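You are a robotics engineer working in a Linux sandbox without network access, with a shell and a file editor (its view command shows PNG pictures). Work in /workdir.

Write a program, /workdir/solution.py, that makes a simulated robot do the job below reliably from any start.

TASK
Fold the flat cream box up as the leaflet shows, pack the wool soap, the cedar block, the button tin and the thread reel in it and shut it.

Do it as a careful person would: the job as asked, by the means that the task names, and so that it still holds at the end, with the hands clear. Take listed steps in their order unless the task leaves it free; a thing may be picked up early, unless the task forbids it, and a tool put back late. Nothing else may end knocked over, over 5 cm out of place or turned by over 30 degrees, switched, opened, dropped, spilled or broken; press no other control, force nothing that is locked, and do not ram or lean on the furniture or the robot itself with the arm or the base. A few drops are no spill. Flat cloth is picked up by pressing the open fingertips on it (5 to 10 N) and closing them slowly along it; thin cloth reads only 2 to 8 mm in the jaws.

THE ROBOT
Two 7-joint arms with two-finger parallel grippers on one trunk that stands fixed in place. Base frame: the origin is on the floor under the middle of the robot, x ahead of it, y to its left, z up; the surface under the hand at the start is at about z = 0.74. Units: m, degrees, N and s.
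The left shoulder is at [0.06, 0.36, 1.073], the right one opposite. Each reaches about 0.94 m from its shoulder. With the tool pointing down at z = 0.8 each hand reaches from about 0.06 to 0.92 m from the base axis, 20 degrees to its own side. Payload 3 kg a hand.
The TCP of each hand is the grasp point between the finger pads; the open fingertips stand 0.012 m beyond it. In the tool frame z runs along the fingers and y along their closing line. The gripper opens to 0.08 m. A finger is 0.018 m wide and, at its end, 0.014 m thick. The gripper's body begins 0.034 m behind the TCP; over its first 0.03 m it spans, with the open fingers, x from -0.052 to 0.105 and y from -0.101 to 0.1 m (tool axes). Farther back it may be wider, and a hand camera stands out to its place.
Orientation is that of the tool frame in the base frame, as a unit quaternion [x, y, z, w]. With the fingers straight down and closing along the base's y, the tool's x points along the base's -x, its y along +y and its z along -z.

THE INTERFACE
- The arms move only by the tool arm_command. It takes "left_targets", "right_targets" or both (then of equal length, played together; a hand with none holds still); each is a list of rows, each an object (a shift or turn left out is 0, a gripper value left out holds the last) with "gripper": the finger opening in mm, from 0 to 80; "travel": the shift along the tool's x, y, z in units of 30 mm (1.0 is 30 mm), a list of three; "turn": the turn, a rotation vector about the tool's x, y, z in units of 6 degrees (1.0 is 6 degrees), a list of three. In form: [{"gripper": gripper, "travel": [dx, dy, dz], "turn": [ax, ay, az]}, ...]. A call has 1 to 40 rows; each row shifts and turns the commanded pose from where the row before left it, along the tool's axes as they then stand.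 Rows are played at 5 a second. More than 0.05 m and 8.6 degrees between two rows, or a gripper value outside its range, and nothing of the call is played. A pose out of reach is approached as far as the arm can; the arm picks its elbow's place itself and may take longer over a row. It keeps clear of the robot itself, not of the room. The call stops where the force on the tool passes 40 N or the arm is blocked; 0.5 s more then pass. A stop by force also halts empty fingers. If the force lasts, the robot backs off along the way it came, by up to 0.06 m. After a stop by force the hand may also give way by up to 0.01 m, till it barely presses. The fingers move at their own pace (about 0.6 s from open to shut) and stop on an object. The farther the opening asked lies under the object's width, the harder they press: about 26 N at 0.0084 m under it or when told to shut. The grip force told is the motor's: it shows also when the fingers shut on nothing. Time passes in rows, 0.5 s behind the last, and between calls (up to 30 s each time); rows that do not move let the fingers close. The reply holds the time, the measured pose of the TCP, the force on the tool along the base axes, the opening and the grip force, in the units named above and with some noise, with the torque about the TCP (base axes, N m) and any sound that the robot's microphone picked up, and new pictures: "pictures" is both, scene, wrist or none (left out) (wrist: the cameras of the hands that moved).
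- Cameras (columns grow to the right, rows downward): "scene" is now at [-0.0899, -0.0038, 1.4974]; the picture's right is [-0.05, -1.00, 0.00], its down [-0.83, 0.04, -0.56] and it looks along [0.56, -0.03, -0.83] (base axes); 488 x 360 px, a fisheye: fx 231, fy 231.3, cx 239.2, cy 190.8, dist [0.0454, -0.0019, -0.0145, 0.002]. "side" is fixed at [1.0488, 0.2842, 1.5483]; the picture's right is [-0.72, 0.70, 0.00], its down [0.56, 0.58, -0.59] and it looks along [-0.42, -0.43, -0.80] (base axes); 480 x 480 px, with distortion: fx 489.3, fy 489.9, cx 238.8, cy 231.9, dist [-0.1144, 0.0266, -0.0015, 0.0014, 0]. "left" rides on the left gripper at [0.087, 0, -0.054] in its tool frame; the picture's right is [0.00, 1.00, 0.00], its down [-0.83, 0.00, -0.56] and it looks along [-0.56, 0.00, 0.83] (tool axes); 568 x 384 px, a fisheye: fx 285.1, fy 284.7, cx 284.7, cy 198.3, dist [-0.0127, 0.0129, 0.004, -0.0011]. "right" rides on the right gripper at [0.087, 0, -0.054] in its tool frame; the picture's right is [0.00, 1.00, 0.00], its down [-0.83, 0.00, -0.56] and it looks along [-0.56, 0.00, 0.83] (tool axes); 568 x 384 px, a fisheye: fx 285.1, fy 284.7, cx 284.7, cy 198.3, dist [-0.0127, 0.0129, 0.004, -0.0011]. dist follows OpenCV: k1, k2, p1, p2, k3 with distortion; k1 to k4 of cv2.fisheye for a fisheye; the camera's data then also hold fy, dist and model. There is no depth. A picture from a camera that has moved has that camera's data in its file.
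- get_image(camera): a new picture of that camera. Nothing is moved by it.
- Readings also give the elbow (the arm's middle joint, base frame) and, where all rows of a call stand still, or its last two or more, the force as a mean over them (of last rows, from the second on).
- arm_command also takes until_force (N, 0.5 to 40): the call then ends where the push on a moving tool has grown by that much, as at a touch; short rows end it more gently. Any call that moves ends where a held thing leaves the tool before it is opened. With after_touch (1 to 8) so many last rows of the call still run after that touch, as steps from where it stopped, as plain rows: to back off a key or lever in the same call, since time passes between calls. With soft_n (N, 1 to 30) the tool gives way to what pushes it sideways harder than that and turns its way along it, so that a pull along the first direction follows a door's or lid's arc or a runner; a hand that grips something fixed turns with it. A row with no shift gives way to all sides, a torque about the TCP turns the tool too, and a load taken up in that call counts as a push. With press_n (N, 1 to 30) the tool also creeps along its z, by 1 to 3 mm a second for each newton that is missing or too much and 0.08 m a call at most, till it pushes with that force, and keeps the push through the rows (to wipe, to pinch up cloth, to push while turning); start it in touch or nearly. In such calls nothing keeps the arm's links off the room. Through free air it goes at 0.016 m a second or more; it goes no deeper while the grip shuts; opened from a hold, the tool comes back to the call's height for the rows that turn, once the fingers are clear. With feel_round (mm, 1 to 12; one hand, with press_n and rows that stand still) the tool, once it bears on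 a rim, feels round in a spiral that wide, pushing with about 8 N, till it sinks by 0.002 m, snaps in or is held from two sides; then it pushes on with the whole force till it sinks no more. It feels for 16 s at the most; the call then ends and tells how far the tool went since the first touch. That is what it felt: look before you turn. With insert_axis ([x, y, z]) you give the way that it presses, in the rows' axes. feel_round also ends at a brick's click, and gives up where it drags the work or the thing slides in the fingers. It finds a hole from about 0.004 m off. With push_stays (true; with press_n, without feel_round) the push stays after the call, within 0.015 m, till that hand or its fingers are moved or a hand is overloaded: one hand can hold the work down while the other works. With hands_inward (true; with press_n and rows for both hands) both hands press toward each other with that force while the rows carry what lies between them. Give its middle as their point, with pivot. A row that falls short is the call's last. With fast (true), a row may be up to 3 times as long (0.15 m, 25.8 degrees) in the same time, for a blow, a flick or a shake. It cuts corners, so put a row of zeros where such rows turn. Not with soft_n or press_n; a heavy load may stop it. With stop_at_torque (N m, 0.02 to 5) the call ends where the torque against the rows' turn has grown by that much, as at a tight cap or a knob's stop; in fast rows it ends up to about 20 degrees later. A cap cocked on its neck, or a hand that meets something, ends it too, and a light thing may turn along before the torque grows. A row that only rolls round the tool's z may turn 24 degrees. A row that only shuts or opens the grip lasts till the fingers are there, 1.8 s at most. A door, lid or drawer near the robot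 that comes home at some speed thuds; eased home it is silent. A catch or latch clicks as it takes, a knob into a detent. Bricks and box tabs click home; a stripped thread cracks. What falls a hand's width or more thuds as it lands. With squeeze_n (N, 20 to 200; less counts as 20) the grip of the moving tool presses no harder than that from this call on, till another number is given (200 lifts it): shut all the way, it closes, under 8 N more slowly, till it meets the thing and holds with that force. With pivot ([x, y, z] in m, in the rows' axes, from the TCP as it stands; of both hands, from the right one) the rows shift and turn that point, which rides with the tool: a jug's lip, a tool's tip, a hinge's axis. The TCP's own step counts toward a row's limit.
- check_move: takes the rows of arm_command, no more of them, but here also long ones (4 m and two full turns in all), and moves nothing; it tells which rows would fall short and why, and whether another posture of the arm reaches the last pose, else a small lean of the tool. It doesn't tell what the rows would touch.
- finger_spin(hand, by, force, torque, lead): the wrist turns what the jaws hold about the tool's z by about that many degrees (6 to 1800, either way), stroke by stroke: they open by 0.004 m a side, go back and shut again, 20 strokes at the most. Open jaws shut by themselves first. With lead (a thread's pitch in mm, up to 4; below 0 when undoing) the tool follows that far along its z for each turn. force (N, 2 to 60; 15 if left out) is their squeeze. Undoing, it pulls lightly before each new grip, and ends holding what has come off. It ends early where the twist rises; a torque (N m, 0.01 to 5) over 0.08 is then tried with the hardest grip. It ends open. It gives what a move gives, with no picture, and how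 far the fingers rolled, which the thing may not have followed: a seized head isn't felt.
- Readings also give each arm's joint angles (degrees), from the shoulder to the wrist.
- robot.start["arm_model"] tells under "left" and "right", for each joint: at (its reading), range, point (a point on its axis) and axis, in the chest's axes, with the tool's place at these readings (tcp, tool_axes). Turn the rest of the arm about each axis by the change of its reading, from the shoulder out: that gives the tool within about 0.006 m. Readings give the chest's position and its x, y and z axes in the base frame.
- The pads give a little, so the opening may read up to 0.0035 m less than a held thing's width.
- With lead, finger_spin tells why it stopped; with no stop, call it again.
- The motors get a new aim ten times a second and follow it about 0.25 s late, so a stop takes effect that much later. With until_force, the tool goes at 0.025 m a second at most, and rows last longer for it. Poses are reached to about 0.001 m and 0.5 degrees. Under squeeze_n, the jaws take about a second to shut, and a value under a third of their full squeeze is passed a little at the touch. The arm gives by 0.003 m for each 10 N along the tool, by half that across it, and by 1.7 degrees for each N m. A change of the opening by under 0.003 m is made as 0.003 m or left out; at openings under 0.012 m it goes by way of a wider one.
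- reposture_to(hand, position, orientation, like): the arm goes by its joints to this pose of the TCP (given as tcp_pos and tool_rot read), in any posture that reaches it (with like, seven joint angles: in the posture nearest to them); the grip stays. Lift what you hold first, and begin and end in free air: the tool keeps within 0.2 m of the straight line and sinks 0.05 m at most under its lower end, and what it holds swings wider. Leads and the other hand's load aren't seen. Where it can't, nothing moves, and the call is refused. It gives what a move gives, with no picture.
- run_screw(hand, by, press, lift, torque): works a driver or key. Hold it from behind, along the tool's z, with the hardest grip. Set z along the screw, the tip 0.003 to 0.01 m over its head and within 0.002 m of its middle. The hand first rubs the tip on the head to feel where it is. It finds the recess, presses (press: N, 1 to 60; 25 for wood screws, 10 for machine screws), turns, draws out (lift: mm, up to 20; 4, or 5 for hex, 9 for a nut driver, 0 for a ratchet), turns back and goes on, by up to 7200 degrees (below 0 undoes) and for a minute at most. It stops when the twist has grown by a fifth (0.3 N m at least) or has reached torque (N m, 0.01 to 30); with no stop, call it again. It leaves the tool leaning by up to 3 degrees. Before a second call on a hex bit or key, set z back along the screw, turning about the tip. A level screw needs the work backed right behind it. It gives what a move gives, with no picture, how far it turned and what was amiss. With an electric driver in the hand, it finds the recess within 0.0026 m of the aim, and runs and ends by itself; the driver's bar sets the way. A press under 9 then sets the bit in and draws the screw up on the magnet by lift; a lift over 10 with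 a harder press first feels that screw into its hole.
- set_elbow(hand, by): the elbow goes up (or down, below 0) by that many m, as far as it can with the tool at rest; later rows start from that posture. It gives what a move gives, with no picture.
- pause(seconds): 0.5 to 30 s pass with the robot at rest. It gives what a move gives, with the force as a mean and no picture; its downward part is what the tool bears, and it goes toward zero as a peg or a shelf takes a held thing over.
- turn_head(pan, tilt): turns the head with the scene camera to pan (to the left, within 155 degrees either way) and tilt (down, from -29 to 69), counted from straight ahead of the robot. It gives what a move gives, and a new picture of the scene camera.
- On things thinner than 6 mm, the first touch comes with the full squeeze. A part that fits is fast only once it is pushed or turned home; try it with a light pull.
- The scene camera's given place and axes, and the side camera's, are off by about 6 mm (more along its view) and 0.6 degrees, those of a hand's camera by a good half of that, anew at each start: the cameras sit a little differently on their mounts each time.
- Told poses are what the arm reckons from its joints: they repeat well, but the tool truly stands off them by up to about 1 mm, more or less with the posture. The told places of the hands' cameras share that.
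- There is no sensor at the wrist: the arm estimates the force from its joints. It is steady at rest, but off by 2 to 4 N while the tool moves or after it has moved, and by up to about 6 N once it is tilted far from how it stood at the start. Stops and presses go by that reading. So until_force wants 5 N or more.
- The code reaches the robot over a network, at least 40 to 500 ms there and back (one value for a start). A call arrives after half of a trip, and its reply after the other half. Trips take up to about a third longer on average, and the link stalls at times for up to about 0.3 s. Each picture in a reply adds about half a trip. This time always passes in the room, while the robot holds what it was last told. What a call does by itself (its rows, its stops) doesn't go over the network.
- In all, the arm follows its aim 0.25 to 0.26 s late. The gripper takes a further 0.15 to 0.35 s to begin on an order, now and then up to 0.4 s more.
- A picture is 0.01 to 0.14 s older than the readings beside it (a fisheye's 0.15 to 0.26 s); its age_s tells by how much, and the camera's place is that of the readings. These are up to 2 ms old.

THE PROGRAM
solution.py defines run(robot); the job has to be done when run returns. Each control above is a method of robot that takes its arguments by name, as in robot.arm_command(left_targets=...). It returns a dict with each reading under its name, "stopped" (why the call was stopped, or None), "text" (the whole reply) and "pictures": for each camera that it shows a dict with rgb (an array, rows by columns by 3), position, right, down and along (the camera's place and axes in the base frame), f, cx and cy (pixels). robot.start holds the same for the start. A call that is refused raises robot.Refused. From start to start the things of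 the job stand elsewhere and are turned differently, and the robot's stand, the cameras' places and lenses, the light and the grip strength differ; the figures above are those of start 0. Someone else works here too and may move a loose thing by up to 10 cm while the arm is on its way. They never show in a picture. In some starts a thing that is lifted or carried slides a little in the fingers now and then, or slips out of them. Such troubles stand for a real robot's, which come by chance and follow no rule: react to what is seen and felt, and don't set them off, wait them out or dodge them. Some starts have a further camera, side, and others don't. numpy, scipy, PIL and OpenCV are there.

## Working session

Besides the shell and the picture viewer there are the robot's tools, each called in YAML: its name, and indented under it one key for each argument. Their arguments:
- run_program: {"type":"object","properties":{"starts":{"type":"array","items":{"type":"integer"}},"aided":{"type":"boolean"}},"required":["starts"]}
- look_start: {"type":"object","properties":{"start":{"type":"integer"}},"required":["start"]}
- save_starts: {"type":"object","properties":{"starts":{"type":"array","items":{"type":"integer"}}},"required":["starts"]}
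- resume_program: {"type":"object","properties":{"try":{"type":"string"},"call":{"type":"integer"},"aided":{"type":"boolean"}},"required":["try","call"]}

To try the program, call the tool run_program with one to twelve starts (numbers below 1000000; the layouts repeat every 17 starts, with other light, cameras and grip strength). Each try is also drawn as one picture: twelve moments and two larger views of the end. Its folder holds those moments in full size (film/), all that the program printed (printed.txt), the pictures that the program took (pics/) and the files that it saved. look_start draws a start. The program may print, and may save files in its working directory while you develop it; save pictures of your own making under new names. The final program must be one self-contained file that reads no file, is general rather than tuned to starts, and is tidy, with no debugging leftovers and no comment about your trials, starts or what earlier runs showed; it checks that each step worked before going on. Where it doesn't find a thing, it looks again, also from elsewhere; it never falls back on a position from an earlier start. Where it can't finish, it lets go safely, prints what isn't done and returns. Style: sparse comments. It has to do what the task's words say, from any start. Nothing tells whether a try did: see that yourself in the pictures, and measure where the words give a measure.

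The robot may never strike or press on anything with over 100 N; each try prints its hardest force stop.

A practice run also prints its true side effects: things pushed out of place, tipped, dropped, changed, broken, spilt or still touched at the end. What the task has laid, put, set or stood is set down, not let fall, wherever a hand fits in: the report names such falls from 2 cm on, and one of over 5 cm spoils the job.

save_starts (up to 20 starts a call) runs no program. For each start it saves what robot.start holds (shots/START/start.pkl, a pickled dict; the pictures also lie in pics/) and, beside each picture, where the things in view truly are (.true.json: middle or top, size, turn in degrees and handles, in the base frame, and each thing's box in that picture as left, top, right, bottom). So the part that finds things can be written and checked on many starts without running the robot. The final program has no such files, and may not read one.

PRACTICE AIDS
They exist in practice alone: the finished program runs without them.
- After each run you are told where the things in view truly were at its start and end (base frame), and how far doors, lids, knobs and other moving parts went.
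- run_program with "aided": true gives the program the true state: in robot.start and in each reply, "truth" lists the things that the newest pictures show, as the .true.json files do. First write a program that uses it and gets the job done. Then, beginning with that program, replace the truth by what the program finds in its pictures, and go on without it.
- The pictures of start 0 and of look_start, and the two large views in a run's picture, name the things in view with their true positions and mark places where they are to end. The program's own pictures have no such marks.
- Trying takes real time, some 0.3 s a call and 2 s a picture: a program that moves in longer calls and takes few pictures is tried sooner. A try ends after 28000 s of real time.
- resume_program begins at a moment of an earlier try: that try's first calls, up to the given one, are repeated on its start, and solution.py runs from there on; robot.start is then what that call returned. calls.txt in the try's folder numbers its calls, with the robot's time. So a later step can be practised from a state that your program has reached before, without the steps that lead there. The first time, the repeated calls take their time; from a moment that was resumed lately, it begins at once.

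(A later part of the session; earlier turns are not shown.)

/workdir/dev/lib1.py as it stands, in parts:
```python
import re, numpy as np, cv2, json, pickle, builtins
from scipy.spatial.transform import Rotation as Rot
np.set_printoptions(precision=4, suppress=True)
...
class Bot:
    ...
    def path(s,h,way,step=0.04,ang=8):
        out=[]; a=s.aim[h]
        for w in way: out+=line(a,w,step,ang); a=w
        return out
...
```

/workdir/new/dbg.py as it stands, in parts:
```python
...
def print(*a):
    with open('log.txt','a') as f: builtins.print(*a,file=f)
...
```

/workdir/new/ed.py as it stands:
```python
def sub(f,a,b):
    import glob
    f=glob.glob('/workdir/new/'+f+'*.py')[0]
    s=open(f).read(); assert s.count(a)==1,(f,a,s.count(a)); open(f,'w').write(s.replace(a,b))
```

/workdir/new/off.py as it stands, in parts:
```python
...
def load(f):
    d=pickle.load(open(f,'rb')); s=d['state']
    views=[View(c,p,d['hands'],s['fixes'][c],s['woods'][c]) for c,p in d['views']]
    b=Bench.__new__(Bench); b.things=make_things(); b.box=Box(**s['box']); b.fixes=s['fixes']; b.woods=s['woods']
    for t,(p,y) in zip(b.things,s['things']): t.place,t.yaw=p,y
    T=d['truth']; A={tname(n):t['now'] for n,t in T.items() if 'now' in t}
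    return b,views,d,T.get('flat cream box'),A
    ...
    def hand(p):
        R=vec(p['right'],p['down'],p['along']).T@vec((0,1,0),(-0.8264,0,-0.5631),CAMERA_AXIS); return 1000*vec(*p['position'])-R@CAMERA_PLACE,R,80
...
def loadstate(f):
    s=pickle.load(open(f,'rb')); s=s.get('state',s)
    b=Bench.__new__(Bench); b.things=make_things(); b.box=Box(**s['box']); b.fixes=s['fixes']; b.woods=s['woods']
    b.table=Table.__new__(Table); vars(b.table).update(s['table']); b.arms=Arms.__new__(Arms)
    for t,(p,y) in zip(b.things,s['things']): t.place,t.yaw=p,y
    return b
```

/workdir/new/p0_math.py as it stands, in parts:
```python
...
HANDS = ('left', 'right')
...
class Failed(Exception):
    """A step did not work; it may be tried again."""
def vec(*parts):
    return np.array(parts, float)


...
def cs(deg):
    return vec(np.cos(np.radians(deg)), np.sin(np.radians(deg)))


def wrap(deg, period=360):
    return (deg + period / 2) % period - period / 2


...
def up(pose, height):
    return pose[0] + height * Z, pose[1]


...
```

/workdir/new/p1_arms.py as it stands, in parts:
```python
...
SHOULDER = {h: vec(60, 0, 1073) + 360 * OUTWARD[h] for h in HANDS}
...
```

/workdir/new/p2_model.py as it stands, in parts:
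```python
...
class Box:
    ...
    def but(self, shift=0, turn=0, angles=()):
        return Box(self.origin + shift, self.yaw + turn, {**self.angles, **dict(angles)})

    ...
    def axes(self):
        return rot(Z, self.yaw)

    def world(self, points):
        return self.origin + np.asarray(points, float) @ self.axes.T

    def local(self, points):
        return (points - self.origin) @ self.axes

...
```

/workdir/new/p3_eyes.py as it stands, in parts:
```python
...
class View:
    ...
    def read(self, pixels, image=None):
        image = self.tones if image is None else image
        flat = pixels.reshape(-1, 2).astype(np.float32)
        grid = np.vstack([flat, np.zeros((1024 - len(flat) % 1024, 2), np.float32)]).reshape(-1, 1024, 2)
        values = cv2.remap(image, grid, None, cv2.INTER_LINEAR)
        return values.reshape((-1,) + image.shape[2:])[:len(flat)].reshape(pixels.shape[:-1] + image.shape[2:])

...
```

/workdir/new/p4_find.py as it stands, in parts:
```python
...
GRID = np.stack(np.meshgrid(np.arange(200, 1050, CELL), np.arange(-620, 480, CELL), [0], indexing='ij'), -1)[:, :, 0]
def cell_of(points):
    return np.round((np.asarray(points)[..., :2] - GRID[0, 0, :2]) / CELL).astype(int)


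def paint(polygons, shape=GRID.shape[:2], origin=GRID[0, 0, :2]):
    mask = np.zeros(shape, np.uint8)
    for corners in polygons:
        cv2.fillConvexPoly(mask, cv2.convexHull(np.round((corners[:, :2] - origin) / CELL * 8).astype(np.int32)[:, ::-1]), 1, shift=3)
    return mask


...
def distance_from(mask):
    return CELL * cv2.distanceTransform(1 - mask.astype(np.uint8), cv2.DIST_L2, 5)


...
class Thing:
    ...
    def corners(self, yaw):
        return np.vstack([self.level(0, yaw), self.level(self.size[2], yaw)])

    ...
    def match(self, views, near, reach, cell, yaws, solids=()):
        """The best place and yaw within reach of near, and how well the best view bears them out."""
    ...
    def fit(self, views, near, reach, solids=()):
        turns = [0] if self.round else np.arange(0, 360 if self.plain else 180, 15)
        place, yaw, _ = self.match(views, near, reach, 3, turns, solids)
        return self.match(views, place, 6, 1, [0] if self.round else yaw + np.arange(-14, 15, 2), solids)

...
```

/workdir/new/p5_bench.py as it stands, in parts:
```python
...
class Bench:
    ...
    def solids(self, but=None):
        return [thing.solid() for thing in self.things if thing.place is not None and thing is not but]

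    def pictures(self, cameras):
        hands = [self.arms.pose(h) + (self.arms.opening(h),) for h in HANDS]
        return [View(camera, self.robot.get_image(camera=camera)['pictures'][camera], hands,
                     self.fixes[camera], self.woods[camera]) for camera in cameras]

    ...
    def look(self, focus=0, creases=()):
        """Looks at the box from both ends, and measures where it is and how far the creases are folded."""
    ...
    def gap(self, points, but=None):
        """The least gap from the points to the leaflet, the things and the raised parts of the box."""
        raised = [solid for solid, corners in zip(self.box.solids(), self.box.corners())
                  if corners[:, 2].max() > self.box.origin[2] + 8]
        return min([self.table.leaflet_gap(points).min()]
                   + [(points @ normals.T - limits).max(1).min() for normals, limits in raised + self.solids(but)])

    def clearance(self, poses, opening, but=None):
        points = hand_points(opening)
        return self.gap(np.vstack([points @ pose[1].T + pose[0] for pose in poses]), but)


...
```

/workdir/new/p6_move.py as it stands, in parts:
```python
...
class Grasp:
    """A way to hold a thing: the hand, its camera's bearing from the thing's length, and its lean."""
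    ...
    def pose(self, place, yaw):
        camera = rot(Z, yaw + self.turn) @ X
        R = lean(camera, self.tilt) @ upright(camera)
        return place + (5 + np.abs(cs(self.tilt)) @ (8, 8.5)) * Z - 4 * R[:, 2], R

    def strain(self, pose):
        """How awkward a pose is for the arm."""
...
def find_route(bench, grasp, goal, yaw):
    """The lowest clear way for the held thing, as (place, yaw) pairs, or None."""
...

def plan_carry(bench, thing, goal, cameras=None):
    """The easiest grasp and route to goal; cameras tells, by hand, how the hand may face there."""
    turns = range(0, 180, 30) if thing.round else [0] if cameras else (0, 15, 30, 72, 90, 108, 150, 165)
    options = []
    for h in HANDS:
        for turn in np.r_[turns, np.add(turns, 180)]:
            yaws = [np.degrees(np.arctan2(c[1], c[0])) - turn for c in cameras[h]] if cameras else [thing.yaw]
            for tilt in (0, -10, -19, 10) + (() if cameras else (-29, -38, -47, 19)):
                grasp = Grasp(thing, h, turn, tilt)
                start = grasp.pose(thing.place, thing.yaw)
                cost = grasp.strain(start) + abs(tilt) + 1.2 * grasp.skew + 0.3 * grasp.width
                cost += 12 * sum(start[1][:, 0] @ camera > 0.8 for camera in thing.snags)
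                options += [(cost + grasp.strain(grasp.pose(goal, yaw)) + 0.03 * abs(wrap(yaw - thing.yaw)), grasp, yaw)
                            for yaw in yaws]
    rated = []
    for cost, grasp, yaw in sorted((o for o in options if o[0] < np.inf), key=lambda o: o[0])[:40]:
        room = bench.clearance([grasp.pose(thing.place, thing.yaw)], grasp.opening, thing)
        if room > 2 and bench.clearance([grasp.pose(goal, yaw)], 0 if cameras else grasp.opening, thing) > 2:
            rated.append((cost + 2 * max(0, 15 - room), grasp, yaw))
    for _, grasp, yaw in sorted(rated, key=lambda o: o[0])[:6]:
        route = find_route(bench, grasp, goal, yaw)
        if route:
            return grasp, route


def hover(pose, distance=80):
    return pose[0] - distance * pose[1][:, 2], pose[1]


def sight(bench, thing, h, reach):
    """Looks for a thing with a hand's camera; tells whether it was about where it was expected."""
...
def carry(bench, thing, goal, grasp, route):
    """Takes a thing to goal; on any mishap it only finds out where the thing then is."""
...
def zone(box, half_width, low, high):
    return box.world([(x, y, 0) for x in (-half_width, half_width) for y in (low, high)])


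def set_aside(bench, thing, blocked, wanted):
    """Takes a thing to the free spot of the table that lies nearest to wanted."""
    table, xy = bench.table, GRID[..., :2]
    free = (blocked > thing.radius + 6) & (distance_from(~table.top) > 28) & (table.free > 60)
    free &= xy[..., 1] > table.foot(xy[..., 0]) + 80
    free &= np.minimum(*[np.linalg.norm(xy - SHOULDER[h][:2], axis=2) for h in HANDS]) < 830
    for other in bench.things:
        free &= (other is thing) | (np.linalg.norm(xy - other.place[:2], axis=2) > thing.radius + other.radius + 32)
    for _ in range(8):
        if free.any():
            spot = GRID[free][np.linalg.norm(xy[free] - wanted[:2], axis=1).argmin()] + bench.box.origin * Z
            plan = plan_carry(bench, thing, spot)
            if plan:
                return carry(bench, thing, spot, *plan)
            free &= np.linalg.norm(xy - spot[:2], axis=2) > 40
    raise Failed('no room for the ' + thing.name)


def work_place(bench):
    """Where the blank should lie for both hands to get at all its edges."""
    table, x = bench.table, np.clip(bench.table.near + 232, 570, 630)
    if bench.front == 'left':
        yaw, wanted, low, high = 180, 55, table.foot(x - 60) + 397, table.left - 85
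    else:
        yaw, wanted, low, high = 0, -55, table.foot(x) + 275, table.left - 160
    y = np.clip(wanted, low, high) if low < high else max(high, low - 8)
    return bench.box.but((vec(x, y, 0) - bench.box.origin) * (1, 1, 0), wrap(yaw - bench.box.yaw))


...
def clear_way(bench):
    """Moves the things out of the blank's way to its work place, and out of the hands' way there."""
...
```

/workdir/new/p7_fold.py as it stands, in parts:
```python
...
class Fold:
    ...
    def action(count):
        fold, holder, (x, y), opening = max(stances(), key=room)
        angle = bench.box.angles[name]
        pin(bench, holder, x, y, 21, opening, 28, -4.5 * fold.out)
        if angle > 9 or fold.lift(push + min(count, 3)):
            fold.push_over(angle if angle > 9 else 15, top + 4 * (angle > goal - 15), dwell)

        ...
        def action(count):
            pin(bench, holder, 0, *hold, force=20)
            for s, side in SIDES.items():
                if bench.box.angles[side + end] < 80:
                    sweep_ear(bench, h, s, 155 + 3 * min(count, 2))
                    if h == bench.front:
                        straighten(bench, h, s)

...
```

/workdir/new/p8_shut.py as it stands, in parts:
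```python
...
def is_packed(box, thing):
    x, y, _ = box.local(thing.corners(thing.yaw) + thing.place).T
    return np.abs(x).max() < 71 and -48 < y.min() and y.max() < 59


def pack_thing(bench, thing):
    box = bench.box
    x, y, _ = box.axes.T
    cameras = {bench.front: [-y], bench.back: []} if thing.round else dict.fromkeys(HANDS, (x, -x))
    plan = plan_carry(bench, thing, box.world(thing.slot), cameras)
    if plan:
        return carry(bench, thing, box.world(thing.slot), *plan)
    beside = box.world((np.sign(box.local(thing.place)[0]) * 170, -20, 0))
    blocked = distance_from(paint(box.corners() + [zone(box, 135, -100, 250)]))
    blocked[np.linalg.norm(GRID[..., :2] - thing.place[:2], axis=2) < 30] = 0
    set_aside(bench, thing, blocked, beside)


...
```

```bash
cd /workdir/new; python3 - <<'E'
import re
s=open('p6_move.py').read()
a=s.index('def plan_carry'); b=s.index('def hover')
s=s[:a]+'''def rated_grasps(bench, thing, packing):
    """The grasps that the thing can be taken with where it lies, each with its cost."""
    turns = range(0, 180, 30) if thing.round else [0] if packing else (0, 15, 30, 72, 90, 108, 150, 165)
    tilts = (0, -10, -19, 10) + (() if packing else (-29, -38, -47, 19))
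    for h, turn, tilt in itertools.product(HANDS, np.r_[turns, np.add(turns, 180)], tilts):
        grasp = Grasp(thing, h, turn, tilt)
        start = grasp.pose(thing.place, thing.yaw)
        cost = grasp.strain(start) + abs(tilt) + 1.2 * grasp.skew + 0.3 * grasp.width
        cost += 12 * sum(start[1][:, 0] @ camera > 0.8 for camera in thing.snags)
        room = bench.clearance([start], grasp.opening, thing) if cost < np.inf else 0
        if room > 2 and bench.clearance([hover(start, 40), hover(start), up(hover(start), 60)], 80, thing) > 2:
            yield cost + 2 * max(0, 15 - room), grasp


def plan_carry(bench, thing, goals, cameras=None):
    """The easiest way to the first goal that has one; cameras tells, by hand, how the hand may face there."""
    grasps = list(rated_grasps(bench, thing, bool(cameras)))
    for goal in goals:
        options = []
        for cost, grasp in grasps:
            if cameras:
                yaws = [np.degrees(np.arctan2(c[1], c[0])) - grasp.turn for c in cameras[grasp.hand]]
            else:
                yaws = thing.yaw + vec(0, -30, 30, -60, 60)
            for yaw in yaws:
                askew = 0.03 * abs(wrap(yaw - thing.yaw)) + 0.25 * abs(wrap(yaw, 180)) * (not thing.round)
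                options.append((cost + askew + grasp.strain(grasp.pose(goal, yaw)), grasp, yaw))
        clear = ((grasp, yaw) for cost, grasp, yaw in sorted(options, key=lambda option: option[0])
                 if cost < np.inf and bench.clearance([grasp.pose(goal, yaw)], 0 if cameras else grasp.opening, thing) > 2)
        for grasp, yaw in itertools.islice(clear, 6):
            route = find_route(bench, grasp, goal, yaw)
            if route:
                return goal, grasp, route


'''+s[b:]
a=s.index('    for _ in range(8):\n        if free.any()'); b=s.index('def work_place')
s=s[:a]+'''    spots = []
    while free.any() and len(spots) < 8:
        spots.append(GRID[free][np.linalg.norm(xy[free] - wanted[:2], axis=1).argmin()] + bench.box.origin * Z)
        free &= np.linalg.norm(xy - spots[-1][:2], axis=2) > 40
    plan = plan_carry(bench, thing, spots)
    if not plan:
        raise Failed('there is no way to move the ' + thing.name)
    carry(bench, thing, *plan)


'''+s[b:]
open('p6_move.py','w').write(s)
from ed import sub
sub('p0',"import re\n","import itertools\nimport re\n")
sub('p8',"""    plan = plan_carry(bench, thing, box.world(thing.slot), cameras)
    if plan:
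        return carry(bench, thing, box.world(thing.slot), *plan)
    beside = box.world((np.sign(box.local(thing.place)[0]) * 170, -20, 0))
""","""    plan = plan_carry(bench, thing, [box.world(thing.slot)], cameras)
    if plan:
        return carry(bench, thing, *plan)
    beside = box.world((np.sign(box.local(thing.place)[0]) * 150, -70, 0))
""")
sub('p8',"zone(box, 135, -100, 250)","zone(box, 125, -100, 250)")
E
(timeout 560 python3 o4.py ../runs/099_start38/state_325.pkl 0 200 > /tmp/a.txt &  timeout 560 python3 o4.py ../runs/099_start19/state_272.pkl 1 200 > /tmp/b.txt; wait); cat /tmp/a.txt /tmp/b.txt
```

```text
cedar block [732.6 213. ] [110.3 186.5] 116 688 gap 46 foot 493 there is no way to move the cedar block []
cedar block [739.1 200. ] [116.9 173.6] 85 698 gap 41 foot 481 there is no way to move the cedar block []
cedar block [740.5 199.1] [118.3 172.8] 120 699 gap 38 foot 480 there is no way to move the cedar block []
cedar block [742.3 202. ] [120.1 175.7] 79 700 gap 44 foot 484 there is no way to move the cedar block []
4 138 3.157089948654175
wool soap [ 703.1 -116.5] [-120.6  230. ] 239 688 gap 74 foot 212 there is no way to move the wool soap []
1 157 9.99868130683899
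```

```bash
cd /workdir/new; python3 - <<'E'
from ed import sub
sub('p6',"""    while free.any() and len(spots) < 8:
        spots.append(GRID[free][np.linalg.norm(xy[free] - wanted[:2], axis=1).argmin()] + bench.box.origin * Z)
        free &= np.linalg.norm(xy - spots[-1][:2], axis=2) > 40
""","""    for near in [wanted] * 5 + [thing.place] * 4:
        if free.any():
            spots.append(GRID[free][np.linalg.norm(xy[free] - near[:2], axis=1).argmin()] + bench.box.origin * Z)
            free &= np.linalg.norm(xy - spots[-1][:2], axis=2) > 40
""")
sub('p6',"max(abs(x), 195)","max(abs(x), 175)")
E
(timeout 560 python3 o4.py ../runs/099_start38/state_325.pkl 0 250 > /tmp/a.txt &  timeout 560 python3 o4.py ../runs/099_start19/state_272.pkl 1 250 > /tmp/b.txt; wait); cat /tmp/a.txt /tmp/b.txt
```

```text
0 174 6.441785573959351
0 192 27.34933376312256
```

```bash
cd /workdir/new; python3 - <<'E'
from ed import sub
sub('p5',"""            yield self.box
""","""            for shift in (0, -7, 7):
                yield self.box.but(shift * self.box.axes[:, 1])
""")
sub('p8',"40, {'back wall': (0, 93)}, lambda angles: angles['back wall'] > 38,\n            lambda","40, {'back wall': (0, 93), 'flap': (36, 60)},\n            lambda angles: angles['back wall'] > 38, lambda")
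sub('p7',"box.axes @ against), step=5)","box.axes @ against), step=3)")
sub('p6',"* 3 for h in HANDS}, step=5)","* 3 for h in HANDS}, step=3)")
sub('p7',"> 84, action, 8)","> 84, action, 10)")
E
cat > o5.py <<'E'
exec(open('off.py').read())
import time
rng=np.random.default_rng(0)
def carry(bench,thing,goal,grasp,route): thing.place,thing.yaw=goal,route[-1][1]; LOG.append((thing.name[:4],grasp.hand[0],int(grasp.turn),grasp.tilt))
def attempt(bench,what,action,*a): action(*a)
for f in sys.argv[1:]:
  bad=N=0
  for it in range(14):
    b=loadstate(f); k=rng.integers(4); t=b.things[k]
    if it:
        p=t.place+rng.uniform(30,100)*np.r_[cs(rng.uniform(0,360)),0]; t.place=p; t.yaw+=rng.uniform(-30,30); c=tuple(cell_of(p))
        if distance_from(~b.table.top)[c]<12 or b.gap(t.corners(t.yaw)+p,t)<8 or distance_from(paint(b.box.corners()))[c]<t.radius or b.table.free[c]<t.radius or min(np.linalg.norm((p-SHOULDER[h])[:2]) for h in HANDS)>875: continue
    LOG=[];N+=1
    try: clear_way(b)
    except Failed as e: bad+=1; print(it,t.name,[u.place[:2] for u in b.things],e,LOG)
    if not it: print(LOG)
  print(f,bad,N)
E
cat > o6.py <<'E'
exec(open('off.py').read())
b,views,d,t,A=load(sys.argv[1])
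for th in b.things:
    p,y,q=th.fit(views,th.place,30,b.solids(th)+b.box.solids()); T=d['truth'].get(th.name)
    print(th.name,'q %.2f'%q,T and (p-1000*vec(*T['centre']))[:2],T and wrap(y-T['yaw'],180))
E
python3 o6.py ../runs/099_start19/look_383.pkl; ls ../runs/09*/state_2?.pkl; timeout 500 python3 o5.py ../runs/099*/state_22.pkl ../runs/095_start17/state_22.pkl
```

```text
wool soap q 0.77 [ 0.7 -0.5] 0.0
cedar block q 0.82 [0.1 0.5] -1.0
button tin q 0.77 [ 0.3 -1.1] 79.0
thread reel q 0.41 [ 1.5 -2.8] 33.0
../runs/094_start17/state_22.pkl
../runs/095_start17/state_22.pkl
../runs/095_start21/state_22.pkl
../runs/099_start19/state_22.pkl
../runs/099_start38/state_22.pkl
[('butt', 'r', 270, 0)]
../runs/099_start19/state_22.pkl 0 10
[('wool', 'r', 180, -10), ('butt', 'l', 90, 0), ('thre', 'l', 90, 0)]
../runs/099_start38/state_22.pkl 0 11
[('butt', 'r', 270, 0), ('thre', 'r', 270, 0)]
../runs/095_start17/state_22.pkl 0 10
```

```bash
cd /workdir/new; python3 - <<'E'
from ed import sub
sub('p6','''def sight(bench, thing, h, reach):
    """Looks for a thing with a hand's camera; tells whether it was about where it was expected."""''','''def sight(bench, thing, views, reach):
    """Finds a thing anew; tells whether it was about where it was expected."""''')
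sub('p6',"thing.fit(bench.pictures([h]), thing.place","thing.fit(views, thing.place")
sub('p6',"sight(bench, thing, h, 110)","sight(bench, thing, bench.pictures([h]), 110)")
sub('p6',"sight(bench, thing, h, 60)","sight(bench, thing, bench.pictures([h]), 60)")
sub('p8',"""        bench.look(40)
""","""        views = bench.look(40)
        for thing in bench.things:
            if is_packed(bench.box, thing):
                sight(bench, thing, views, 30)
""")
E
cat > sm <<'E'
#!/usr/bin/env python3
import sys,glob,os,re
n=int(sys.argv[1]) if len(sys.argv)>1 else 1
for d in sorted(sorted(glob.glob('/workdir/runs/*'),key=os.path.getmtime)[-n:]):
    print('===',d.split('/')[-1]); cur=[]; 
    if not os.path.exists(d+'/log.txt'): print(open(d+'/printed.txt').read()[-1500:]); continue
    for l in open(d+'/log.txt'):
        l=l.strip()
        m=re.match(r'look (\d+) ag=(\S+) at \[.*?\] \S+(?: err \[(.*?)\] (\S+))?(.*)',l)
        if m:
            e=[float(x) for x in (m[3] or '0').split()]; s=re.sub(r' [RL][bf]e=-\S+','',m[5]); s=re.sub(r'(-?\d+)\((-?\d+)\)',lambda k:k[1] if abs(int(k[1])-int(k[2]))<4 else k[0],s); s=re.sub(r' (rim|inner)=-?\d\b(?!\()','',s)
            if float(m[2])<0.6: s+=' ag'+m[2]
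            if max(map(abs,e))>2.6: s+=' ERR%s'%e
            if s: cur.append(m[1]+s)
        elif l.startswith('carry'):
            m=re.match(r'carry (\d+) \w+ (\w+) (.)\w+ turn (\S+) tilt (\S+) lift (\S+) \d (.*) -> (.*) off (.*) err (.*)',l); 
            f=lambda s:','.join('%.0f'%float(x) for x in re.findall(r'-?\d+\.?\d*',s))
            cur.append(f'{m[1]} {m[2]} {m[3]}{m[4]}/{m[5]}/{m[6]} {f(m[7])} off {f(m[9])} e {f(m[10])}')
        elif l.startswith('##'): w=l.split(); print(' ',w[1],w[3],' '.join(w[7:]),'|','; '.join(cur)); cur=[]
        else: cur.append(l.replace('heard: ','')[:130])
    print('  ','; '.join(cur[:14]+cur[14:][-8:]))
os.system('date +%T')
E
chmod +x sm; ./bld
```

```text
(no output)
```

run_program:
  starts: [18,20,22,23]
  aided: true

```text
start 18: the program ran to its end; ended at 611 s after 352 calls; force stops 0; side effects: none; picture: runs/100_start18/film.png
truly, at the start (base frame, m): flat cream box middle [0.626, -0.014, 0.741], turned -172.0 degrees; wool soap middle [0.839, -0.043, 0.749], turned 42.0 degrees; flat cream box inside top [0.627, -0.015, 0.743], turned -172.0 degrees; cedar block middle [0.793, 0.032, 0.749], turned -13.0 degrees; button tin middle [0.42, 0.098, 0.749], turned 77.0 degrees; thread reel middle [0.426, -0.133, 0.75], turned 128.0 degrees; box leaflet middle [0.614, -0.45, 0.873], turned -171.0 degrees; flat cream box right lid wing middle [0.559, -0.194, 0.741], turned to 0.0 degrees (shut 90.0, open 0.0); flat cream box lid flap middle [0.659, -0.255, 0.741], turned to 0.0 degrees (shut 90.0, open 0.0); flat cream box lid middle [0.649, -0.18, 0.741], turned to -0.0 degrees (shut 90.0, open 0.0); flat cream box inner wall middle [0.609, 0.117, 0.741], turned to 0.0 degrees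 (shut 90.0, open 0.0); flat cream box right front ear middle [0.515, 0.059, 0.741], turned to -0.0 degrees (shut 90.0, open 0.0); flat cream box wall top middle [0.612, 0.094, 0.741], turned to -0.0 degrees (shut 90.0, open 0.0); flat cream box right back ear middle [0.538, -0.112, 0.741], turned to 0.0 degrees (shut 90.0, open 0.0); flat cream box front wall middle [0.615, 0.072, 0.741], turned to -0.0 degrees (shut 90.0, open 0.0); flat cream box back wall middle [0.638, -0.099, 0.741], turned to -0.0 degrees (shut 90.0, open 0.0)
truly, at the end (base frame, m): flat cream box middle [0.544, 0.137, 0.741], turned -163.0 degrees; wool soap middle [0.717, 0.152, 0.749], turned 11.0 degrees; flat cream box inside top [0.545, 0.136, 0.743], turned -163.0 degrees; cedar block middle [0.793, 0.032, 0.749], turned -13.0 degrees; button tin middle [0.381, 0.095, 0.749], turned 77.0 degrees; thread reel middle [0.374, -0.163, 0.75], turned 131.0 degrees; flat cream box lid flap middle [0.602, -0.052, 0.854], turned to 45.5 degrees (shut 90.0, open 0.0); flat cream box lid middle [0.587, -0.003, 0.802], turned to -0.5 degrees (shut 90.0, open 0.0); flat cream box left lid wing middle [0.657, 0.025, 0.815], turned to 96.9 degrees (shut 90.0, open 0.0); flat cream box right lid wing middle [0.513, -0.019, 0.815], turned to 94.9 degrees (shut 90.0, open 0.0); flat cream box wall top middle [0.526, 0.198, 0.781], turned to 80.2 degrees (shut 90.0, open 0.0); flat cream box inner wall middle [0.527, 0.194, 0.762], turned to 98.6 degrees (shut 90.0, open 0.0); flat cream box front wall middle [0.525, 0.201, 0.761], turned to 89.3 degrees (shut 90.0, open 0.0); flat cream box right front ear middle [0.47, 0.181, 0.762], turned to 89.5 degrees (shut 90.0, open 0.0); flat cream box left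 front ear middle [0.581, 0.215, 0.762], turned to 89.5 degrees (shut 90.0, open 0.0); flat cream box back wall middle [0.568, 0.059, 0.753], turned to 37.4 degrees (shut 90.0, open 0.0)
truly, parts that move: flat cream box right lid wing turns from 90 (shut) to 0 (open) degrees: 0 at the start, 0 to 159.1 on the way, 94.9 at the end; flat cream box lid flap turns from 90 (shut) to 0 (open) degrees: 0 at the start, 0 to 95.5 on the way, 45.5 at the end; flat cream box lid turns from 90 (shut) to 0 (open) degrees: -0 at the start, -0.5 to 10.5 on the way, -0.5 at the end; flat cream box inner wall turns from 90 (shut) to 0 (open) degrees: 0 at the start, 0 to 100.9 on the way, 98.6 at the end; flat cream box right front ear turns from 90 (shut) to 0 (open) degrees: -0 at the start, -34.4 to 158.8 on the way, 89.5 at the end; flat cream box wall top turns from 90 (shut) to 0 (open) degrees: -0 at the start, -0 to 98.6 on the way, 80.2 at the end; flat cream box right back ear turns from 90 (shut) to 0 (open) degrees: 0 at the start, -34.3 to 156.3 on the way, 88.7 at the end; flat cream box front wall turns from 90 (shut) to 0 (open) degrees: -0 at the start, -0 to 90.8 on the way, 89.3 at the end

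start 20: the program ran to its end; ended at 877 s after 407 calls; force stops 1, the hardest at 50 N; side effects: none; picture: runs/100_start20/film.png
truly, at the start (base frame, m): flat cream box middle [0.524, -0.079, 0.741], turned 169.0 degrees; wool soap middle [0.826, -0.003, 0.749], turned -10.0 degrees; flat cream box inside top [0.524, -0.081, 0.743], turned 169.0 degrees; cedar block middle [0.705, -0.22, 0.749], turned 149.0 degrees; button tin middle [0.36, -0.013, 0.749], turned -80.0 degrees; thread reel middle [0.336, -0.148, 0.75], turned 123.0 degrees; flat cream box lid flap middle [0.476, -0.318, 0.741], turned to 0.0 degrees (shut 90.0, open 0.0); flat cream box lid middle [0.491, -0.243, 0.741], turned to -0.0 degrees (shut 90.0, open 0.0); flat cream box left lid wing middle [0.58, -0.264, 0.741], turned to 0.0 degrees (shut 90.0, open 0.0); flat cream box right lid wing middle [0.401, -0.228, 0.741], turned to 0.0 degrees (shut 90.0, open 0.0); flat cream box back wall middle [0.507, -0.164, 0.741], turned to -0.0 degrees (shut 90.0, open 0.0); flat cream box left back ear middle [0.606, -0.183, 0.741], turned to 0.0 degrees (shut 90.0, open 0.0); flat cream box right back ear middle [0.408, -0.143, 0.741], turned to 0.0 degrees (shut 90.0, open 0.0); box leaflet middle [0.577, -0.581, 0.873], turned 179.0 degrees; flat cream box inner wall middle [0.55, 0.05, 0.741], turned to 0.0 degrees (shut 90.0, open 0.0); flat cream box left side middle [0.623, -0.099, 0.741], turned to 0.0 degrees (shut 90.0, open 0.0)
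truly, at the end (base frame, m): flat cream box middle [0.573, 0.005, 0.741], turned -180.0 degrees; wool soap middle [0.536, 0.012, 0.752], turned 0.0 degrees; flat cream box inside top [0.573, 0.004, 0.743], turned -180.0 degrees; cedar block middle [0.61, 0.017, 0.752], turned -180.0 degrees; button tin middle [0.604, -0.028, 0.752], turned -79.0 degrees; thread reel middle [0.541, -0.029, 0.753], turned 123.0 degrees; box leaflet middle [0.577, -0.581, 0.873], turned 179.0 degrees
truly, parts that move: flat cream box lid flap turns from 90 (shut) to 0 (open) degrees: 0 at the start, 0 to 103.9 on the way, 85.9 at the end; flat cream box lid turns from 90 (shut) to 0 (open) degrees: -0 at the start, -0 to 93.3 on the way, 93.3 at the end; flat cream box left lid wing turns from 90 (shut) to 0 (open) degrees: 0 at the start, 0 to 161.5 on the way, 95.7 at the end; flat cream box right lid wing turns from 90 (shut) to 0 (open) degrees: 0 at the start, 0 to 158.9 on the way, 94.1 at the end; flat cream box back wall turns from 90 (shut) to 0 (open) degrees: -0 at the start, -0.1 to 90.6 on the way, 86.8 at the end; flat cream box left back ear turns from 90 (shut) to 0 (open) degrees: 0 at the start, -28 to 154.6 on the way, 89.3 at the end; flat cream box right back ear turns from 90 (shut) to 0 (open) degrees: 0 at the start, -40.9 to 156.7 on the way, 89.2 at the end; flat cream box inner wall turns from 90 (shut) to 0 (open) degrees: 0 at the start, 0 to 99.2 on the way, 96.9 at the end

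start 22: the program ran to its end; ended at 724 s after 408 calls; force stops 1, the hardest at 40 N; side effects: none; picture: runs/100_start22/film.png
truly, at the start (base frame, m): flat cream box middle [0.611, 0.008, 0.741], turned 154.0 degrees; wool soap middle [0.883, 0.084, 0.749], turned 78.0 degrees; flat cream box inside top [0.61, 0.006, 0.743], turned 154.0 degrees; cedar block middle [0.776, -0.058, 0.749], turned 86.0 degrees; button tin middle [0.377, -0.031, 0.749], turned -28.0 degrees; thread reel middle [0.403, 0.072, 0.75], turned -82.0 degrees; flat cream box left lid wing middle [0.618, -0.185, 0.741], turned to 0.0 degrees (shut 90.0, open 0.0); flat cream box lid middle [0.537, -0.142, 0.741], turned to -0.0 degrees (shut 90.0, open 0.0); flat cream box lid flap middle [0.504, -0.211, 0.741], turned to 0.0 degrees (shut 90.0, open 0.0); flat cream box left back ear middle [0.664, -0.113, 0.741], turned to 0.0 degrees (shut 90.0, open 0.0); flat cream box back wall middle [0.573, -0.07, 0.741], turned to -0.0 degrees (shut 90.0, open 0.0); box leaflet middle [0.647, -0.451, 0.873], turned -179.0 degrees; flat cream box right lid wing middle [0.454, -0.105, 0.741], turned to 0.0 degrees (shut 90.0, open 0.0); flat cream box left side middle [0.702, -0.036, 0.741], turned to 0.0 degrees (shut 90.0, open 0.0); flat cream box right back ear middle [0.483, -0.025, 0.741], turned to 0.0 degrees (shut 90.0, open 0.0); flat cream box right front ear middle [0.558, 0.131, 0.741], turned to -0.0 degrees (shut 90.0, open 0.0)
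truly, at the end (base frame, m): flat cream box middle [0.588, 0.052, 0.741], turned 177.0 degrees; wool soap middle [0.55, 0.062, 0.752], turned 177.0 degrees; flat cream box inside top [0.588, 0.05, 0.743], turned 177.0 degrees; cedar block middle [0.625, 0.06, 0.752], turned 177.0 degrees; button tin middle [0.616, 0.018, 0.752], turned -30.0 degrees; thread reel middle [0.554, 0.019, 0.753], turned -85.0 degrees; box leaflet middle [0.647, -0.451, 0.873], turned -179.0 degrees; flat cream box right front ear middle [0.534, 0.118, 0.761], turned to 89.5 degrees (shut 90.0, open 0.0); flat cream box wall top middle [0.591, 0.115, 0.781], turned to 80.3 degrees (shut 90.0, open 0.0); flat cream box lid flap middle [0.591, 0.107, 0.769], turned to 87.2 degrees (shut 90.0, open 0.0); flat cream box front wall middle [0.591, 0.119, 0.761], turned to 89.3 degrees (shut 90.0, open 0.0); flat cream box inner wall middle [0.591, 0.111, 0.762], turned to 98.5 degrees (shut 90.0, open 0.0)
truly, parts that move: flat cream box left lid wing turns from 90 (shut) to 0 (open) degrees: 0 at the start, 0 to 163.9 on the way, 97.5 at the end; flat cream box lid turns from 90 (shut) to 0 (open) degrees: -0 at the start, -0 to 91.6 on the way, 91.6 at the end; flat cream box lid flap turns from 90 (shut) to 0 (open) degrees: 0 at the start, 0 to 110 on the way, 87.2 at the end; flat cream box left back ear turns from 90 (shut) to 0 (open) degrees: 0 at the start, -30.3 to 155.5 on the way, 89.2 at the end; flat cream box back wall turns from 90 (shut) to 0 (open) degrees: -0 at the start, -0.2 to 90.6 on the way, 86.6 at the end; flat cream box right lid wing turns from 90 (shut) to 0 (open) degrees: 0 at the start, 0 to 159.6 on the way, 95 at the end; flat cream box left side turns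 from 90 (shut) to 0 (open) degrees: 0 at the start, 0 to 147 on the way, 88.4 at the end; flat cream box right back ear turns from 90 (shut) to 0 (open) degrees: 0 at the start, -49 to 155.3 on the way, 89.2 at the end

start 23: the program ran to its end; ended at 746 s after 426 calls; force stops 1, the hardest at 52 N; side effects: none; picture: runs/100_start23/film.png
truly, at the start (base frame, m): flat cream box middle [0.642, 0.014, 0.741], turned 157.0 degrees; wool soap middle [0.834, 0.102, 0.749], turned 171.0 degrees; flat cream box inside top [0.641, 0.012, 0.743], turned 157.0 degrees; cedar block middle [0.825, -0.099, 0.749], turned 134.0 degrees; button tin middle [0.393, 0.032, 0.749], turned 109.0 degrees; thread reel middle [0.484, 0.082, 0.75], turned 93.0 degrees; flat cream box lid flap middle [0.547, -0.211, 0.741], turned to 0.0 degrees (shut 90.0, open 0.0); box leaflet middle [0.616, -0.43, 0.873], turned -165.0 degrees; flat cream box lid middle [0.577, -0.14, 0.741], turned to -0.0 degrees (shut 90.0, open 0.0); flat cream box left lid wing middle [0.66, -0.178, 0.741], turned to 0.0 degrees (shut 90.0, open 0.0); flat cream box right front ear middle [0.583, 0.133, 0.741], turned to -0.0 degrees (shut 90.0, open 0.0); flat cream box right lid wing middle [0.492, -0.107, 0.741], turned to 0.0 degrees (shut 90.0, open 0.0); flat cream box back wall middle [0.609, -0.066, 0.741], turned to -0.0 degrees (shut 90.0, open 0.0); flat cream box left back ear middle [0.702, -0.104, 0.741], turned to 0.0 degrees (shut 90.0, open 0.0); flat cream box inner wall middle [0.693, 0.135, 0.741], turned to 0.0 degrees (shut 90.0, open 0.0); flat cream box wall top middle [0.685, 0.114, 0.741], turned to -0.0 degrees (shut 90.0, open 0.0)
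truly, at the end (base frame, m): flat cream box middle [0.581, 0.054, 0.741], turned 179.0 degrees; wool soap middle [0.544, 0.061, 0.752], turned 179.0 degrees; flat cream box inside top [0.581, 0.052, 0.743], turned 179.0 degrees; cedar block middle [0.617, 0.065, 0.752], turned -2.0 degrees; button tin middle [0.611, 0.021, 0.752], turned 108.0 degrees; thread reel middle [0.548, 0.019, 0.753], turned 93.0 degrees; box leaflet middle [0.616, -0.43, 0.873], turned -165.0 degrees; flat cream box right front ear middle [0.525, 0.118, 0.761], turned to 89.5 degrees (shut 90.0, open 0.0); flat cream box wall top middle [0.583, 0.117, 0.781], turned to 80.5 degrees (shut 90.0, open 0.0); flat cream box front wall middle [0.583, 0.12, 0.761], turned to 89.3 degrees (shut 90.0, open 0.0); flat cream box lid flap middle [0.582, 0.109, 0.767], turned to 86.6 degrees (shut 90.0, open 0.0); flat cream box inner wall middle [0.583, 0.113, 0.762], turned to 98.3 degrees (shut 90.0, open 0.0)
truly, parts that move: flat cream box lid flap turns from 90 (shut) to 0 (open) degrees: 0 at the start, 0 to 110.2 on the way, 86.6 at the end; flat cream box lid turns from 90 (shut) to 0 (open) degrees: -0 at the start, -0.1 to 92.5 on the way, 92.5 at the end; flat cream box left lid wing turns from 90 (shut) to 0 (open) degrees: 0 at the start, 0 to 161.7 on the way, 95.8 at the end; flat cream box right front ear turns from 90 (shut) to 0 (open) degrees: -0 at the start, -44.8 to 162.4 on the way, 89.5 at the end; flat cream box right lid wing turns from 90 (shut) to 0 (open) degrees: 0 at the start, 0 to 159.9 on the way, 94.6 at the end; flat cream box back wall turns from 90 (shut) to 0 (open) degrees: -0 at the start, -0.1 to 90.6 on the way, 86.7 at the end; flat cream box left back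 ear turns from 90 (shut) to 0 (open) degrees: 0 at the start, -28.4 to 155 on the way, 89.2 at the end; flat cream box inner wall turns from 90 (shut) to 0 (open) degrees: 0 at the start, 0 to 107.6 on the way, 98.3 at the end
```

```bash
cd /workdir/new; ./sm 4
```

```text
22:50:52
=== 100_start18
  survey 22 near 332 left 196 foot -349 | 
  arrange 66  | 34 tin l90/0/10 417,98 off 0,0 e -1,1,0,0; thread reel: nothing in the fingers; 45 reel r270/0/10 421,-133 off -10,-30 e -0,1,0,0
  fold_sides 107  | 88 Rside=87; 107 Lside=86
  fold_ears 145  | 125 Rside=82 Rbe=90 Lside=80 Lbe=89; 145 Rside=88 Rfe=90 Lside=87 Lfe=91
  fold_front 191  | 162 front=12; STOP 181 stopped in row 1 (left hand): the held thing left the tool; the commanded pose is now the measured one; NOTE 183 click, click; 191 front=88 rim=92(80) inner=75(99)
  fold_wings 232  | 213 Rwing=95; 232 Lwing=97
  fold_flap 251  | 251 flap=49
  raise_back_wall 270  | 270 back=43 flap=43
   276 soap r0/-38/28 834,-45 off 82,-159 e -15,3,0,0; 281 back=43(39) ag0.09 ERR[34.5, -82.3]; 281 back=43(39) ag0.09 ERR[32.1, -72.2]; 281 back=43(39) ag0.09 ERR[33.7, -86.7]; 281 back=43(39) ag0.25 ERR[5.2, -25.0]; 281 back=43(39) ag0.09 ERR[-289.7, -178.2]; 289 back=43(39) ag0.43 ERR[1.5, -9.1]; 289 back=43(39) ag0.57; 294 soap r0/-29/28 830,-35 off 120,-181 e -14,6,0,0; 299 back=43(39) ag0.53; 299 back=43(39) ag0.53; 299 back=43(39) ag0.49 ERR[-0.5, -2.9]; 299 back=43(39) ag0.13 ERR[16.2, -90.7]; 299 back=43(39) ag0.15 ERR[-288.1, -116.8]; f(b); mark(b,f.__name__); ~^^^; File "solution.py", line 1555, in pack; views = bench.look(40); File "solution.py", line 859, in look; raise Failed('the box does not look as it should'); <run_path>.Failed: the box does not look as it should; 
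=== 100_start20
  survey 22 near 284 left 96 foot -480 | 
  arrange 63  | 34 block r180/0/10 702,-220 off 1,0 e 0,0,0,0; STOP 42 stopped in row 3 (right hand): the force on the tool passed its limit at 50 N (the readings are from after the; sliding the blank: stopped in row 3 (right hand): the force on the tool passed its limit at 50 N (the readings are from after the 
  fold_sides 104  | 85 Rside=88; 104 Lside=87
  fold_ears 142  | 122 Rside=83 Rbe=91 Lside=82 Lbe=90; 142 Rside=89 Rfe=91 Lside=87 Lfe=90
  fold_front 194  | 159 front=13; STOP 178 stopped in row 1 (left hand): the held thing left the tool; the commanded pose is now the measured one; NOTE 178 click, click; 194 front=89 rim=90(81) inner=102(98)
  fold_wings 250  | 212 Rwing=2; 231 Rwing=95; 250 Lwing=97
  fold_flap 269  | 269 flap=51
  raise_back_wall 288  | 288 back=43 flap=47
  pack 381  | 291 soap l0/-29/10 824,-6 off 92,-44 e 2,11,1,0; 308 soap l0/-29/10 828,8 off 2,11 e 2,12,0,0; 325 soap l180/0/49 738,63 off -1,-1 e -0,0,0,0; 342 block r180/0/49 701,-260 off 0,0 e -1,-1,0,0; 359 tin l90/0/49 361,-14 off 0,-1 e -1,-1,0,0; 376 reel l90/0/49 337,-152 off 0,3 e 0,1,0,0
  shut 405  | 405 back=89 lid=92 flap=47(86)
   ALL DONE
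=== 100_start22
  survey 22 near 332 left 196 foot -351 | 
  arrange 63  | 34 reel l90/0/9 402,71 off 0,-1 e -1,-1,0,0; 47 ag0.11 ERR[-19.9, 6.6]; 47 ag0.10 ERR[-21.2, 12.4]; 47 ag0.14 ERR[-18.6, 1.1]
  fold_sides 115  | STOP 77 stopped in row 10 (left hand): the force on the tool passed its limit at 40 N (the readings are from after the; folding the right side: stopped in row 10 (left hand): the force on the tool passed its limit at 40 N (the readings are from after; 82 Rside=13; 96 Rside=90; 115 Lside=87
  fold_ears 153  | 133 Rside=84 Rbe=89 Lside=81 Lbe=90; 153 Rside=90 Rfe=91 Lside=88 Lfe=89
  fold_front 200  | 170 front=11; STOP 187 stopped in row 1 (left hand): the held thing left the tool; the commanded pose is now the measured one; STOP 188 stopped in row 1 (left hand): the held thing left the tool; the commanded pose is now the measured one; NOTE 192 click, click; 200 front=89 rim=94(80) inner=72(99)
  fold_wings 241  | 222 Rwing=95; 241 Lwing=99
  fold_flap 260  | 260 flap=51
  raise_back_wall 279  | 279 back=42 flap=44
  pack 382  | 292 soap l270/-38/10 881,86 off 0,0 e -10,-8,-1,0; 309 soap l0/0/49 756,112 off -5,-11 e -4,-11,1,0; 326 block l270/-19/10 774,-56 off 0,0 e -1,0,2,0; 343 block l0/0/49 756,112 off 1,0 e -1,0,3,0; 360 tin l90/0/49 377,-31 off -1,1 e -0,-1,0,0; 377 reel l90/0/49 384,71 off 0,3 e -0,1,0,0
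  shut 406  | 406 back=87 lid=93 flap=44(87)
   ALL DONE
=== 100_start23
  survey 22 near 332 left 184 foot -333 | 
  arrange 85  | 34 tin l90/0/10 392,32 off 1,-1 e 0,1,0,0; 48 reel l90/0/10 481,82 off -1,0 e -1,0,0,0; 61 ag0.18 ERR[-24.4, 7.8]; 61 ag0.17 ERR[-24.6, 8.6]; 61 ag0.16 ERR[-25.8, 2.1]; 69 ag0.17 ERR[-19.4, 1.6]; 69 ag0.16 ERR[-20.1, 4.0]; 69 ag0.16 ERR[-19.4, -3.6]
  fold_sides 126  | 107 Rside=89; 126 Lside=87
  fold_ears 164  | 144 Rside=81 Rbe=89 Lside=80 Lbe=89; 164 Rside=90 Rfe=93 Lside=87 Lfe=89
  fold_front 212  | 181 front=10; STOP 200 stopped in row 1 (left hand): the held thing left the tool; the commanded pose is now the measured one; NOTE 204 click, click; 212 front=89 rim=95(80) inner=69(98)
  fold_wings 253  | 234 Rwing=96; 253 Lwing=96
  fold_flap 272  | 272 flap=49
  raise_back_wall 291  | 291 back=42 flap=48(44)
  pack 400  | 304 soap l180/-19/49 832,105 off 0,0 e -0,2,1,0; 321 block r180/-19/49 822,-96 off 0,0 e -0,-1,0,0; STOP 327 stopped in row 7 (right hand): the arm was blocked (forearm on something outside); the commanded pose is now t; packing the button tin: stopped in row 7 (right hand): the arm was blocked (forearm on something outside); the commanded pose is n; STOP 332 stopped in row 7 (right hand): the force on the tool passed its limit at 52 N (the readings are from after the; packing the button tin: stopped in row 7 (right hand): the force on the tool passed its limit at 52 N (the readings are from after; STOP 337 stopped in row 7 (right hand): the arm was blocked (forearm on something outside); the commanded pose is now t; packing the button tin: stopped in row 7 (right hand): the arm was blocked (forearm on something outside); the commanded pose is n; STOP 342 stopped in row 7 (right hand): the arm was blocked (forearm on something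 outside); the commanded pose is now t; packing the button tin: stopped in row 7 (right hand): the arm was blocked (forearm on something outside); the commanded pose is n; STOP 347 stopped in row 7 (right hand): the arm was blocked (forearm on something outside); the commanded pose is now t; packing the button tin: stopped in row 7 (right hand): the arm was blocked (forearm on something outside); the commanded pose is n; STOP 352 stopped in row 7 (right hand): the arm was blocked (forearm on something outside); the commanded pose is now t; packing the button tin: stopped in row 7 (right hand): the arm was blocked (forearm on something outside); the commanded pose is n; STOP 357 stopped in row 7 (right hand): the arm was blocked (forearm on something outside); the commanded pose is now t; packing the button tin: stopped in row 7 (right hand): the arm was blocked (forearm on something outside); the commanded pose is n; STOP 362 stopped in row 7 (right hand): the arm was blocked (forearm on something outside); the commanded pose is now t; packing the button tin: stopped in row 7 (right hand): the arm was blocked (forearm on something outside); the commanded pose is n; 378 tin l90/0/49 381,31 off 0,0 e -0,-0,0,0; 395 reel l90/0/49 383,100 off 1,-1 e 1,-0,0,0
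  shut 424  | 424 back=94(87) lid=87(92) flap=48(87)
   ALL DONE
```

```bash
cd /workdir/runs; awk '$1>=305&&$1<=333||$1>=358&&$1<=368' 100_start23/trace.txt | sed 's/lag\[[^]]*\]//g' | cut -c1-120; for r in 099_start19 099_start38 100_start18 100_start20 100_start22 100_start23; do echo $r $(awk '{print substr($NF,2), $1, $3}' $r/trace.txt | sort -n | awk '!s[$3]++' | head -4 | tr '\n' ';'); done; awk '$1>=40&&$1<=43' 100_start20/trace.txt;  awk '$1>=76&&$1<=77' 100_start22/trace.txt; sed -n '327p;321p' 100_start23/calls.txt | cut -c1-300
```

```text
305 549 ease_off<attempt L[57.5 -8.2 89.9]  F[-1 0 1] g80 R[143 385.6 372.8]  F[-1 -1 -1] g80 e-265
306 550 fly<look L[57.3 -7.4 179.9]  F[0 -2 0] g80 R[142.9 385.5 372.4]  F[-2 -1 -1] g80 e-265
307 554 fly<look L[-0.5 -59.3 188.9]  F[0 -1 0] g80 R[-0.5 140.7 188 ]  F[-1 -1 -1] g80 e-356
310 557 fly<carry L[156.9 -273.7 368 ]  F[0 0 -1] g80 R[-227.9 127.4 83.9]  F[-1 0 -1] g80 e-278
312 559 carry<carry R[-240.2 140.4 37.7]  F[0 0 -0] g54 e-278
313 561 carry<carry R[-247.4 147.1 7.5]  F[0 0 -0] g54 e-272
314 562 carry<carry R[-248.5 146.9 7.6]  F[0 0 0] g31 e-271
315 564 carry<carry R[-248.5 148.1 55.3]  F[0 1 -2] g31 e-282
316 568 carry<carry R[-33.5 -12.3 56.6]  F[-1 0 -2] g31 e-245
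317 571 carry<carry R[-33.3 -12.5 10.7]  F[-1 1 0] g31 e-241
318 572 carry<carry R[-33.3 -12.5 10.7]  F[-1 1 -0] g40 e-241
319 574 carry<carry R[-59.8 -12.7 85.7]  F[-1 0 -0] g40 e-236
320 575 carry<carry R[-59.7 -12.6 85.6]  F[-1 0 -0] g80 e-235
322 576 ease_off<attempt L[155.4 -273.7 372.4]  F[1 1 0] g80 R[-59.6 -13.6 89.9]  F[-1 1 -1] g80 e-235
323 578 fly<look L[155.3 -273.8 372.2]  F[0 1 -1] g80 R[-60.3 -12.9 178.6]  F[-2 0 -1] g80 e-236
324 581 fly<look L[-0.8 -60.4 188.7]  F[0 -1 1] g80 R[0.9 139.2 188.5]  F[-1 -1 -0] g80 e-387
327 585 fly<carry L[176.5 16.9 180.3]  F[1 -1 -1] g80 R[84.2 280.9 293.3]  F[-1 0 -0] g80 e-483
328 586 ease_off<attempt L[176.3 17.1 184.4]  F[0 1 -0] g80 R[84 281 296.7]  F[-1 0 -2] g80 e-484
329 588 fly<look L[-0.3 -59.8 188.5]  F[1 2 -1] g80 R[-0.1 139.4 188.4]  F[-1 0 -1] g80 e-184
332 591 fly<carry L[175.9 18.8 181.2]  F[0 0 -0] g80 R[79.1 284.6 294.4]  F[-2 0 -1] g80 e-492
333 593 ease_off<attempt L[174.5 18 184.6]  F[0 0 -1] g80 R[79.1 283 299.1]  F[-1 -1 -1] g80 e-493
358 626 ease_off<attempt L[176.5 16.7 183.9]  F[-1 1 -0] g80 R[83.9 281.1 296.6]  F[-2 0 -0] g80 e-493
359 628 fly<look L[-0.9 -60.8 187.6]  F[-2 0 -0] g80 R[-0.3 140.1 189.9]  F[-2 -1 0] g80 e-185
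362 631 fly<carry L[171.5 14.9 180 ]  F[0 1 2] g80 R[81.7 277.4 289.6]  F[0 -1 -0] g80 e-492
363 632 ease_off<attempt L[169.8 12.7 184.1]  F[0 0 -1] g80 R[80.6 277.2 293.6]  F[-1 0 -0] g80 e-493
364 634 fly<look L[-2 -61.2 188.2]  F[0 0 1] g80 R[-1.6 141.6 188.3]  F[-1 -1 -1] g80 e-384
367 638 fly<carry L[199.4 26.6 85.2]  F[1 1 -1] g80 R[143.7 385 369 ]  F[-1 -1 -1] g80 e-227
099_start19 -379 387 bring_over<action;-369 231 fly<look;-367 227 push_over<action;-365 230 ease_off<attempt;
099_start38 -424 322 fly<look;-421 310 come_down<hold;-418 316 raise_back<<lambda>;-417 312 hold<raise_back;
100_start18 -420 225 push_over<action;-419 229 fly<look;-417 228 ease_off<attempt;-408 272 fly<carry;
100_start20 -478 331 fly<carry;-477 336 carry<carry;-471 243 push_over<action;-470 247 fly<look;
100_start22 -453 386 bring_over<action;-441 238 fly<look;-437 234 push_over<action;-435 237 ease_off<attempt;
100_start23 -494 348 ease_off<attempt;-493 347 fly<carry;-448 404 bring_over<action;-433 250 fly<look;
40 67 fly<slide_blank L[-0.7 -40.4 28.5] lag[-0.7 -0.4 0.5] F[0 -1 0] g80 R[0.1 160.1 28.2] lag[0.1 0.1 0.2] F[1 1 2] g80 e-335
41 70 slide_blank<attempt L[1.5 -41 2.8] lag[0 -0.1 7.4] F[6 -6 17] g80 R[0.3 160.4 2.8] lag[-1 -0.2 6.4] F[4 3 17] g80 e-330
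42 72 slide_blank<attempt L[0.6 -42 3.1] lag[0 0 0] F[1 1 1] g80 R[-1.3 158.4 3.2] lag[0 0 0] F[1 0 2] g80 e-329
43 73 ease_off<attempt L[0.7 -42.4 5.8] lag[0.1 -0.4 -1.3] F[1 1 0] g80 R[-1.3 158.3 6.4] lag[0 -0.1 -0.8] F[2 0 1] g80 e-330
76 100 lift<action L[138.1 -33.7 16.1] lag[-0.5 0.8 -0.7] F[-1 -1 -0] g0 r F[-2 1 20] e-306
77 103 push_over<action L[131.7 -34.6 3.4] lag[0 0 0] F[-1 -1 0] g1 e-306
321 575.3 s get_image
327 584.9 s arm_command
```

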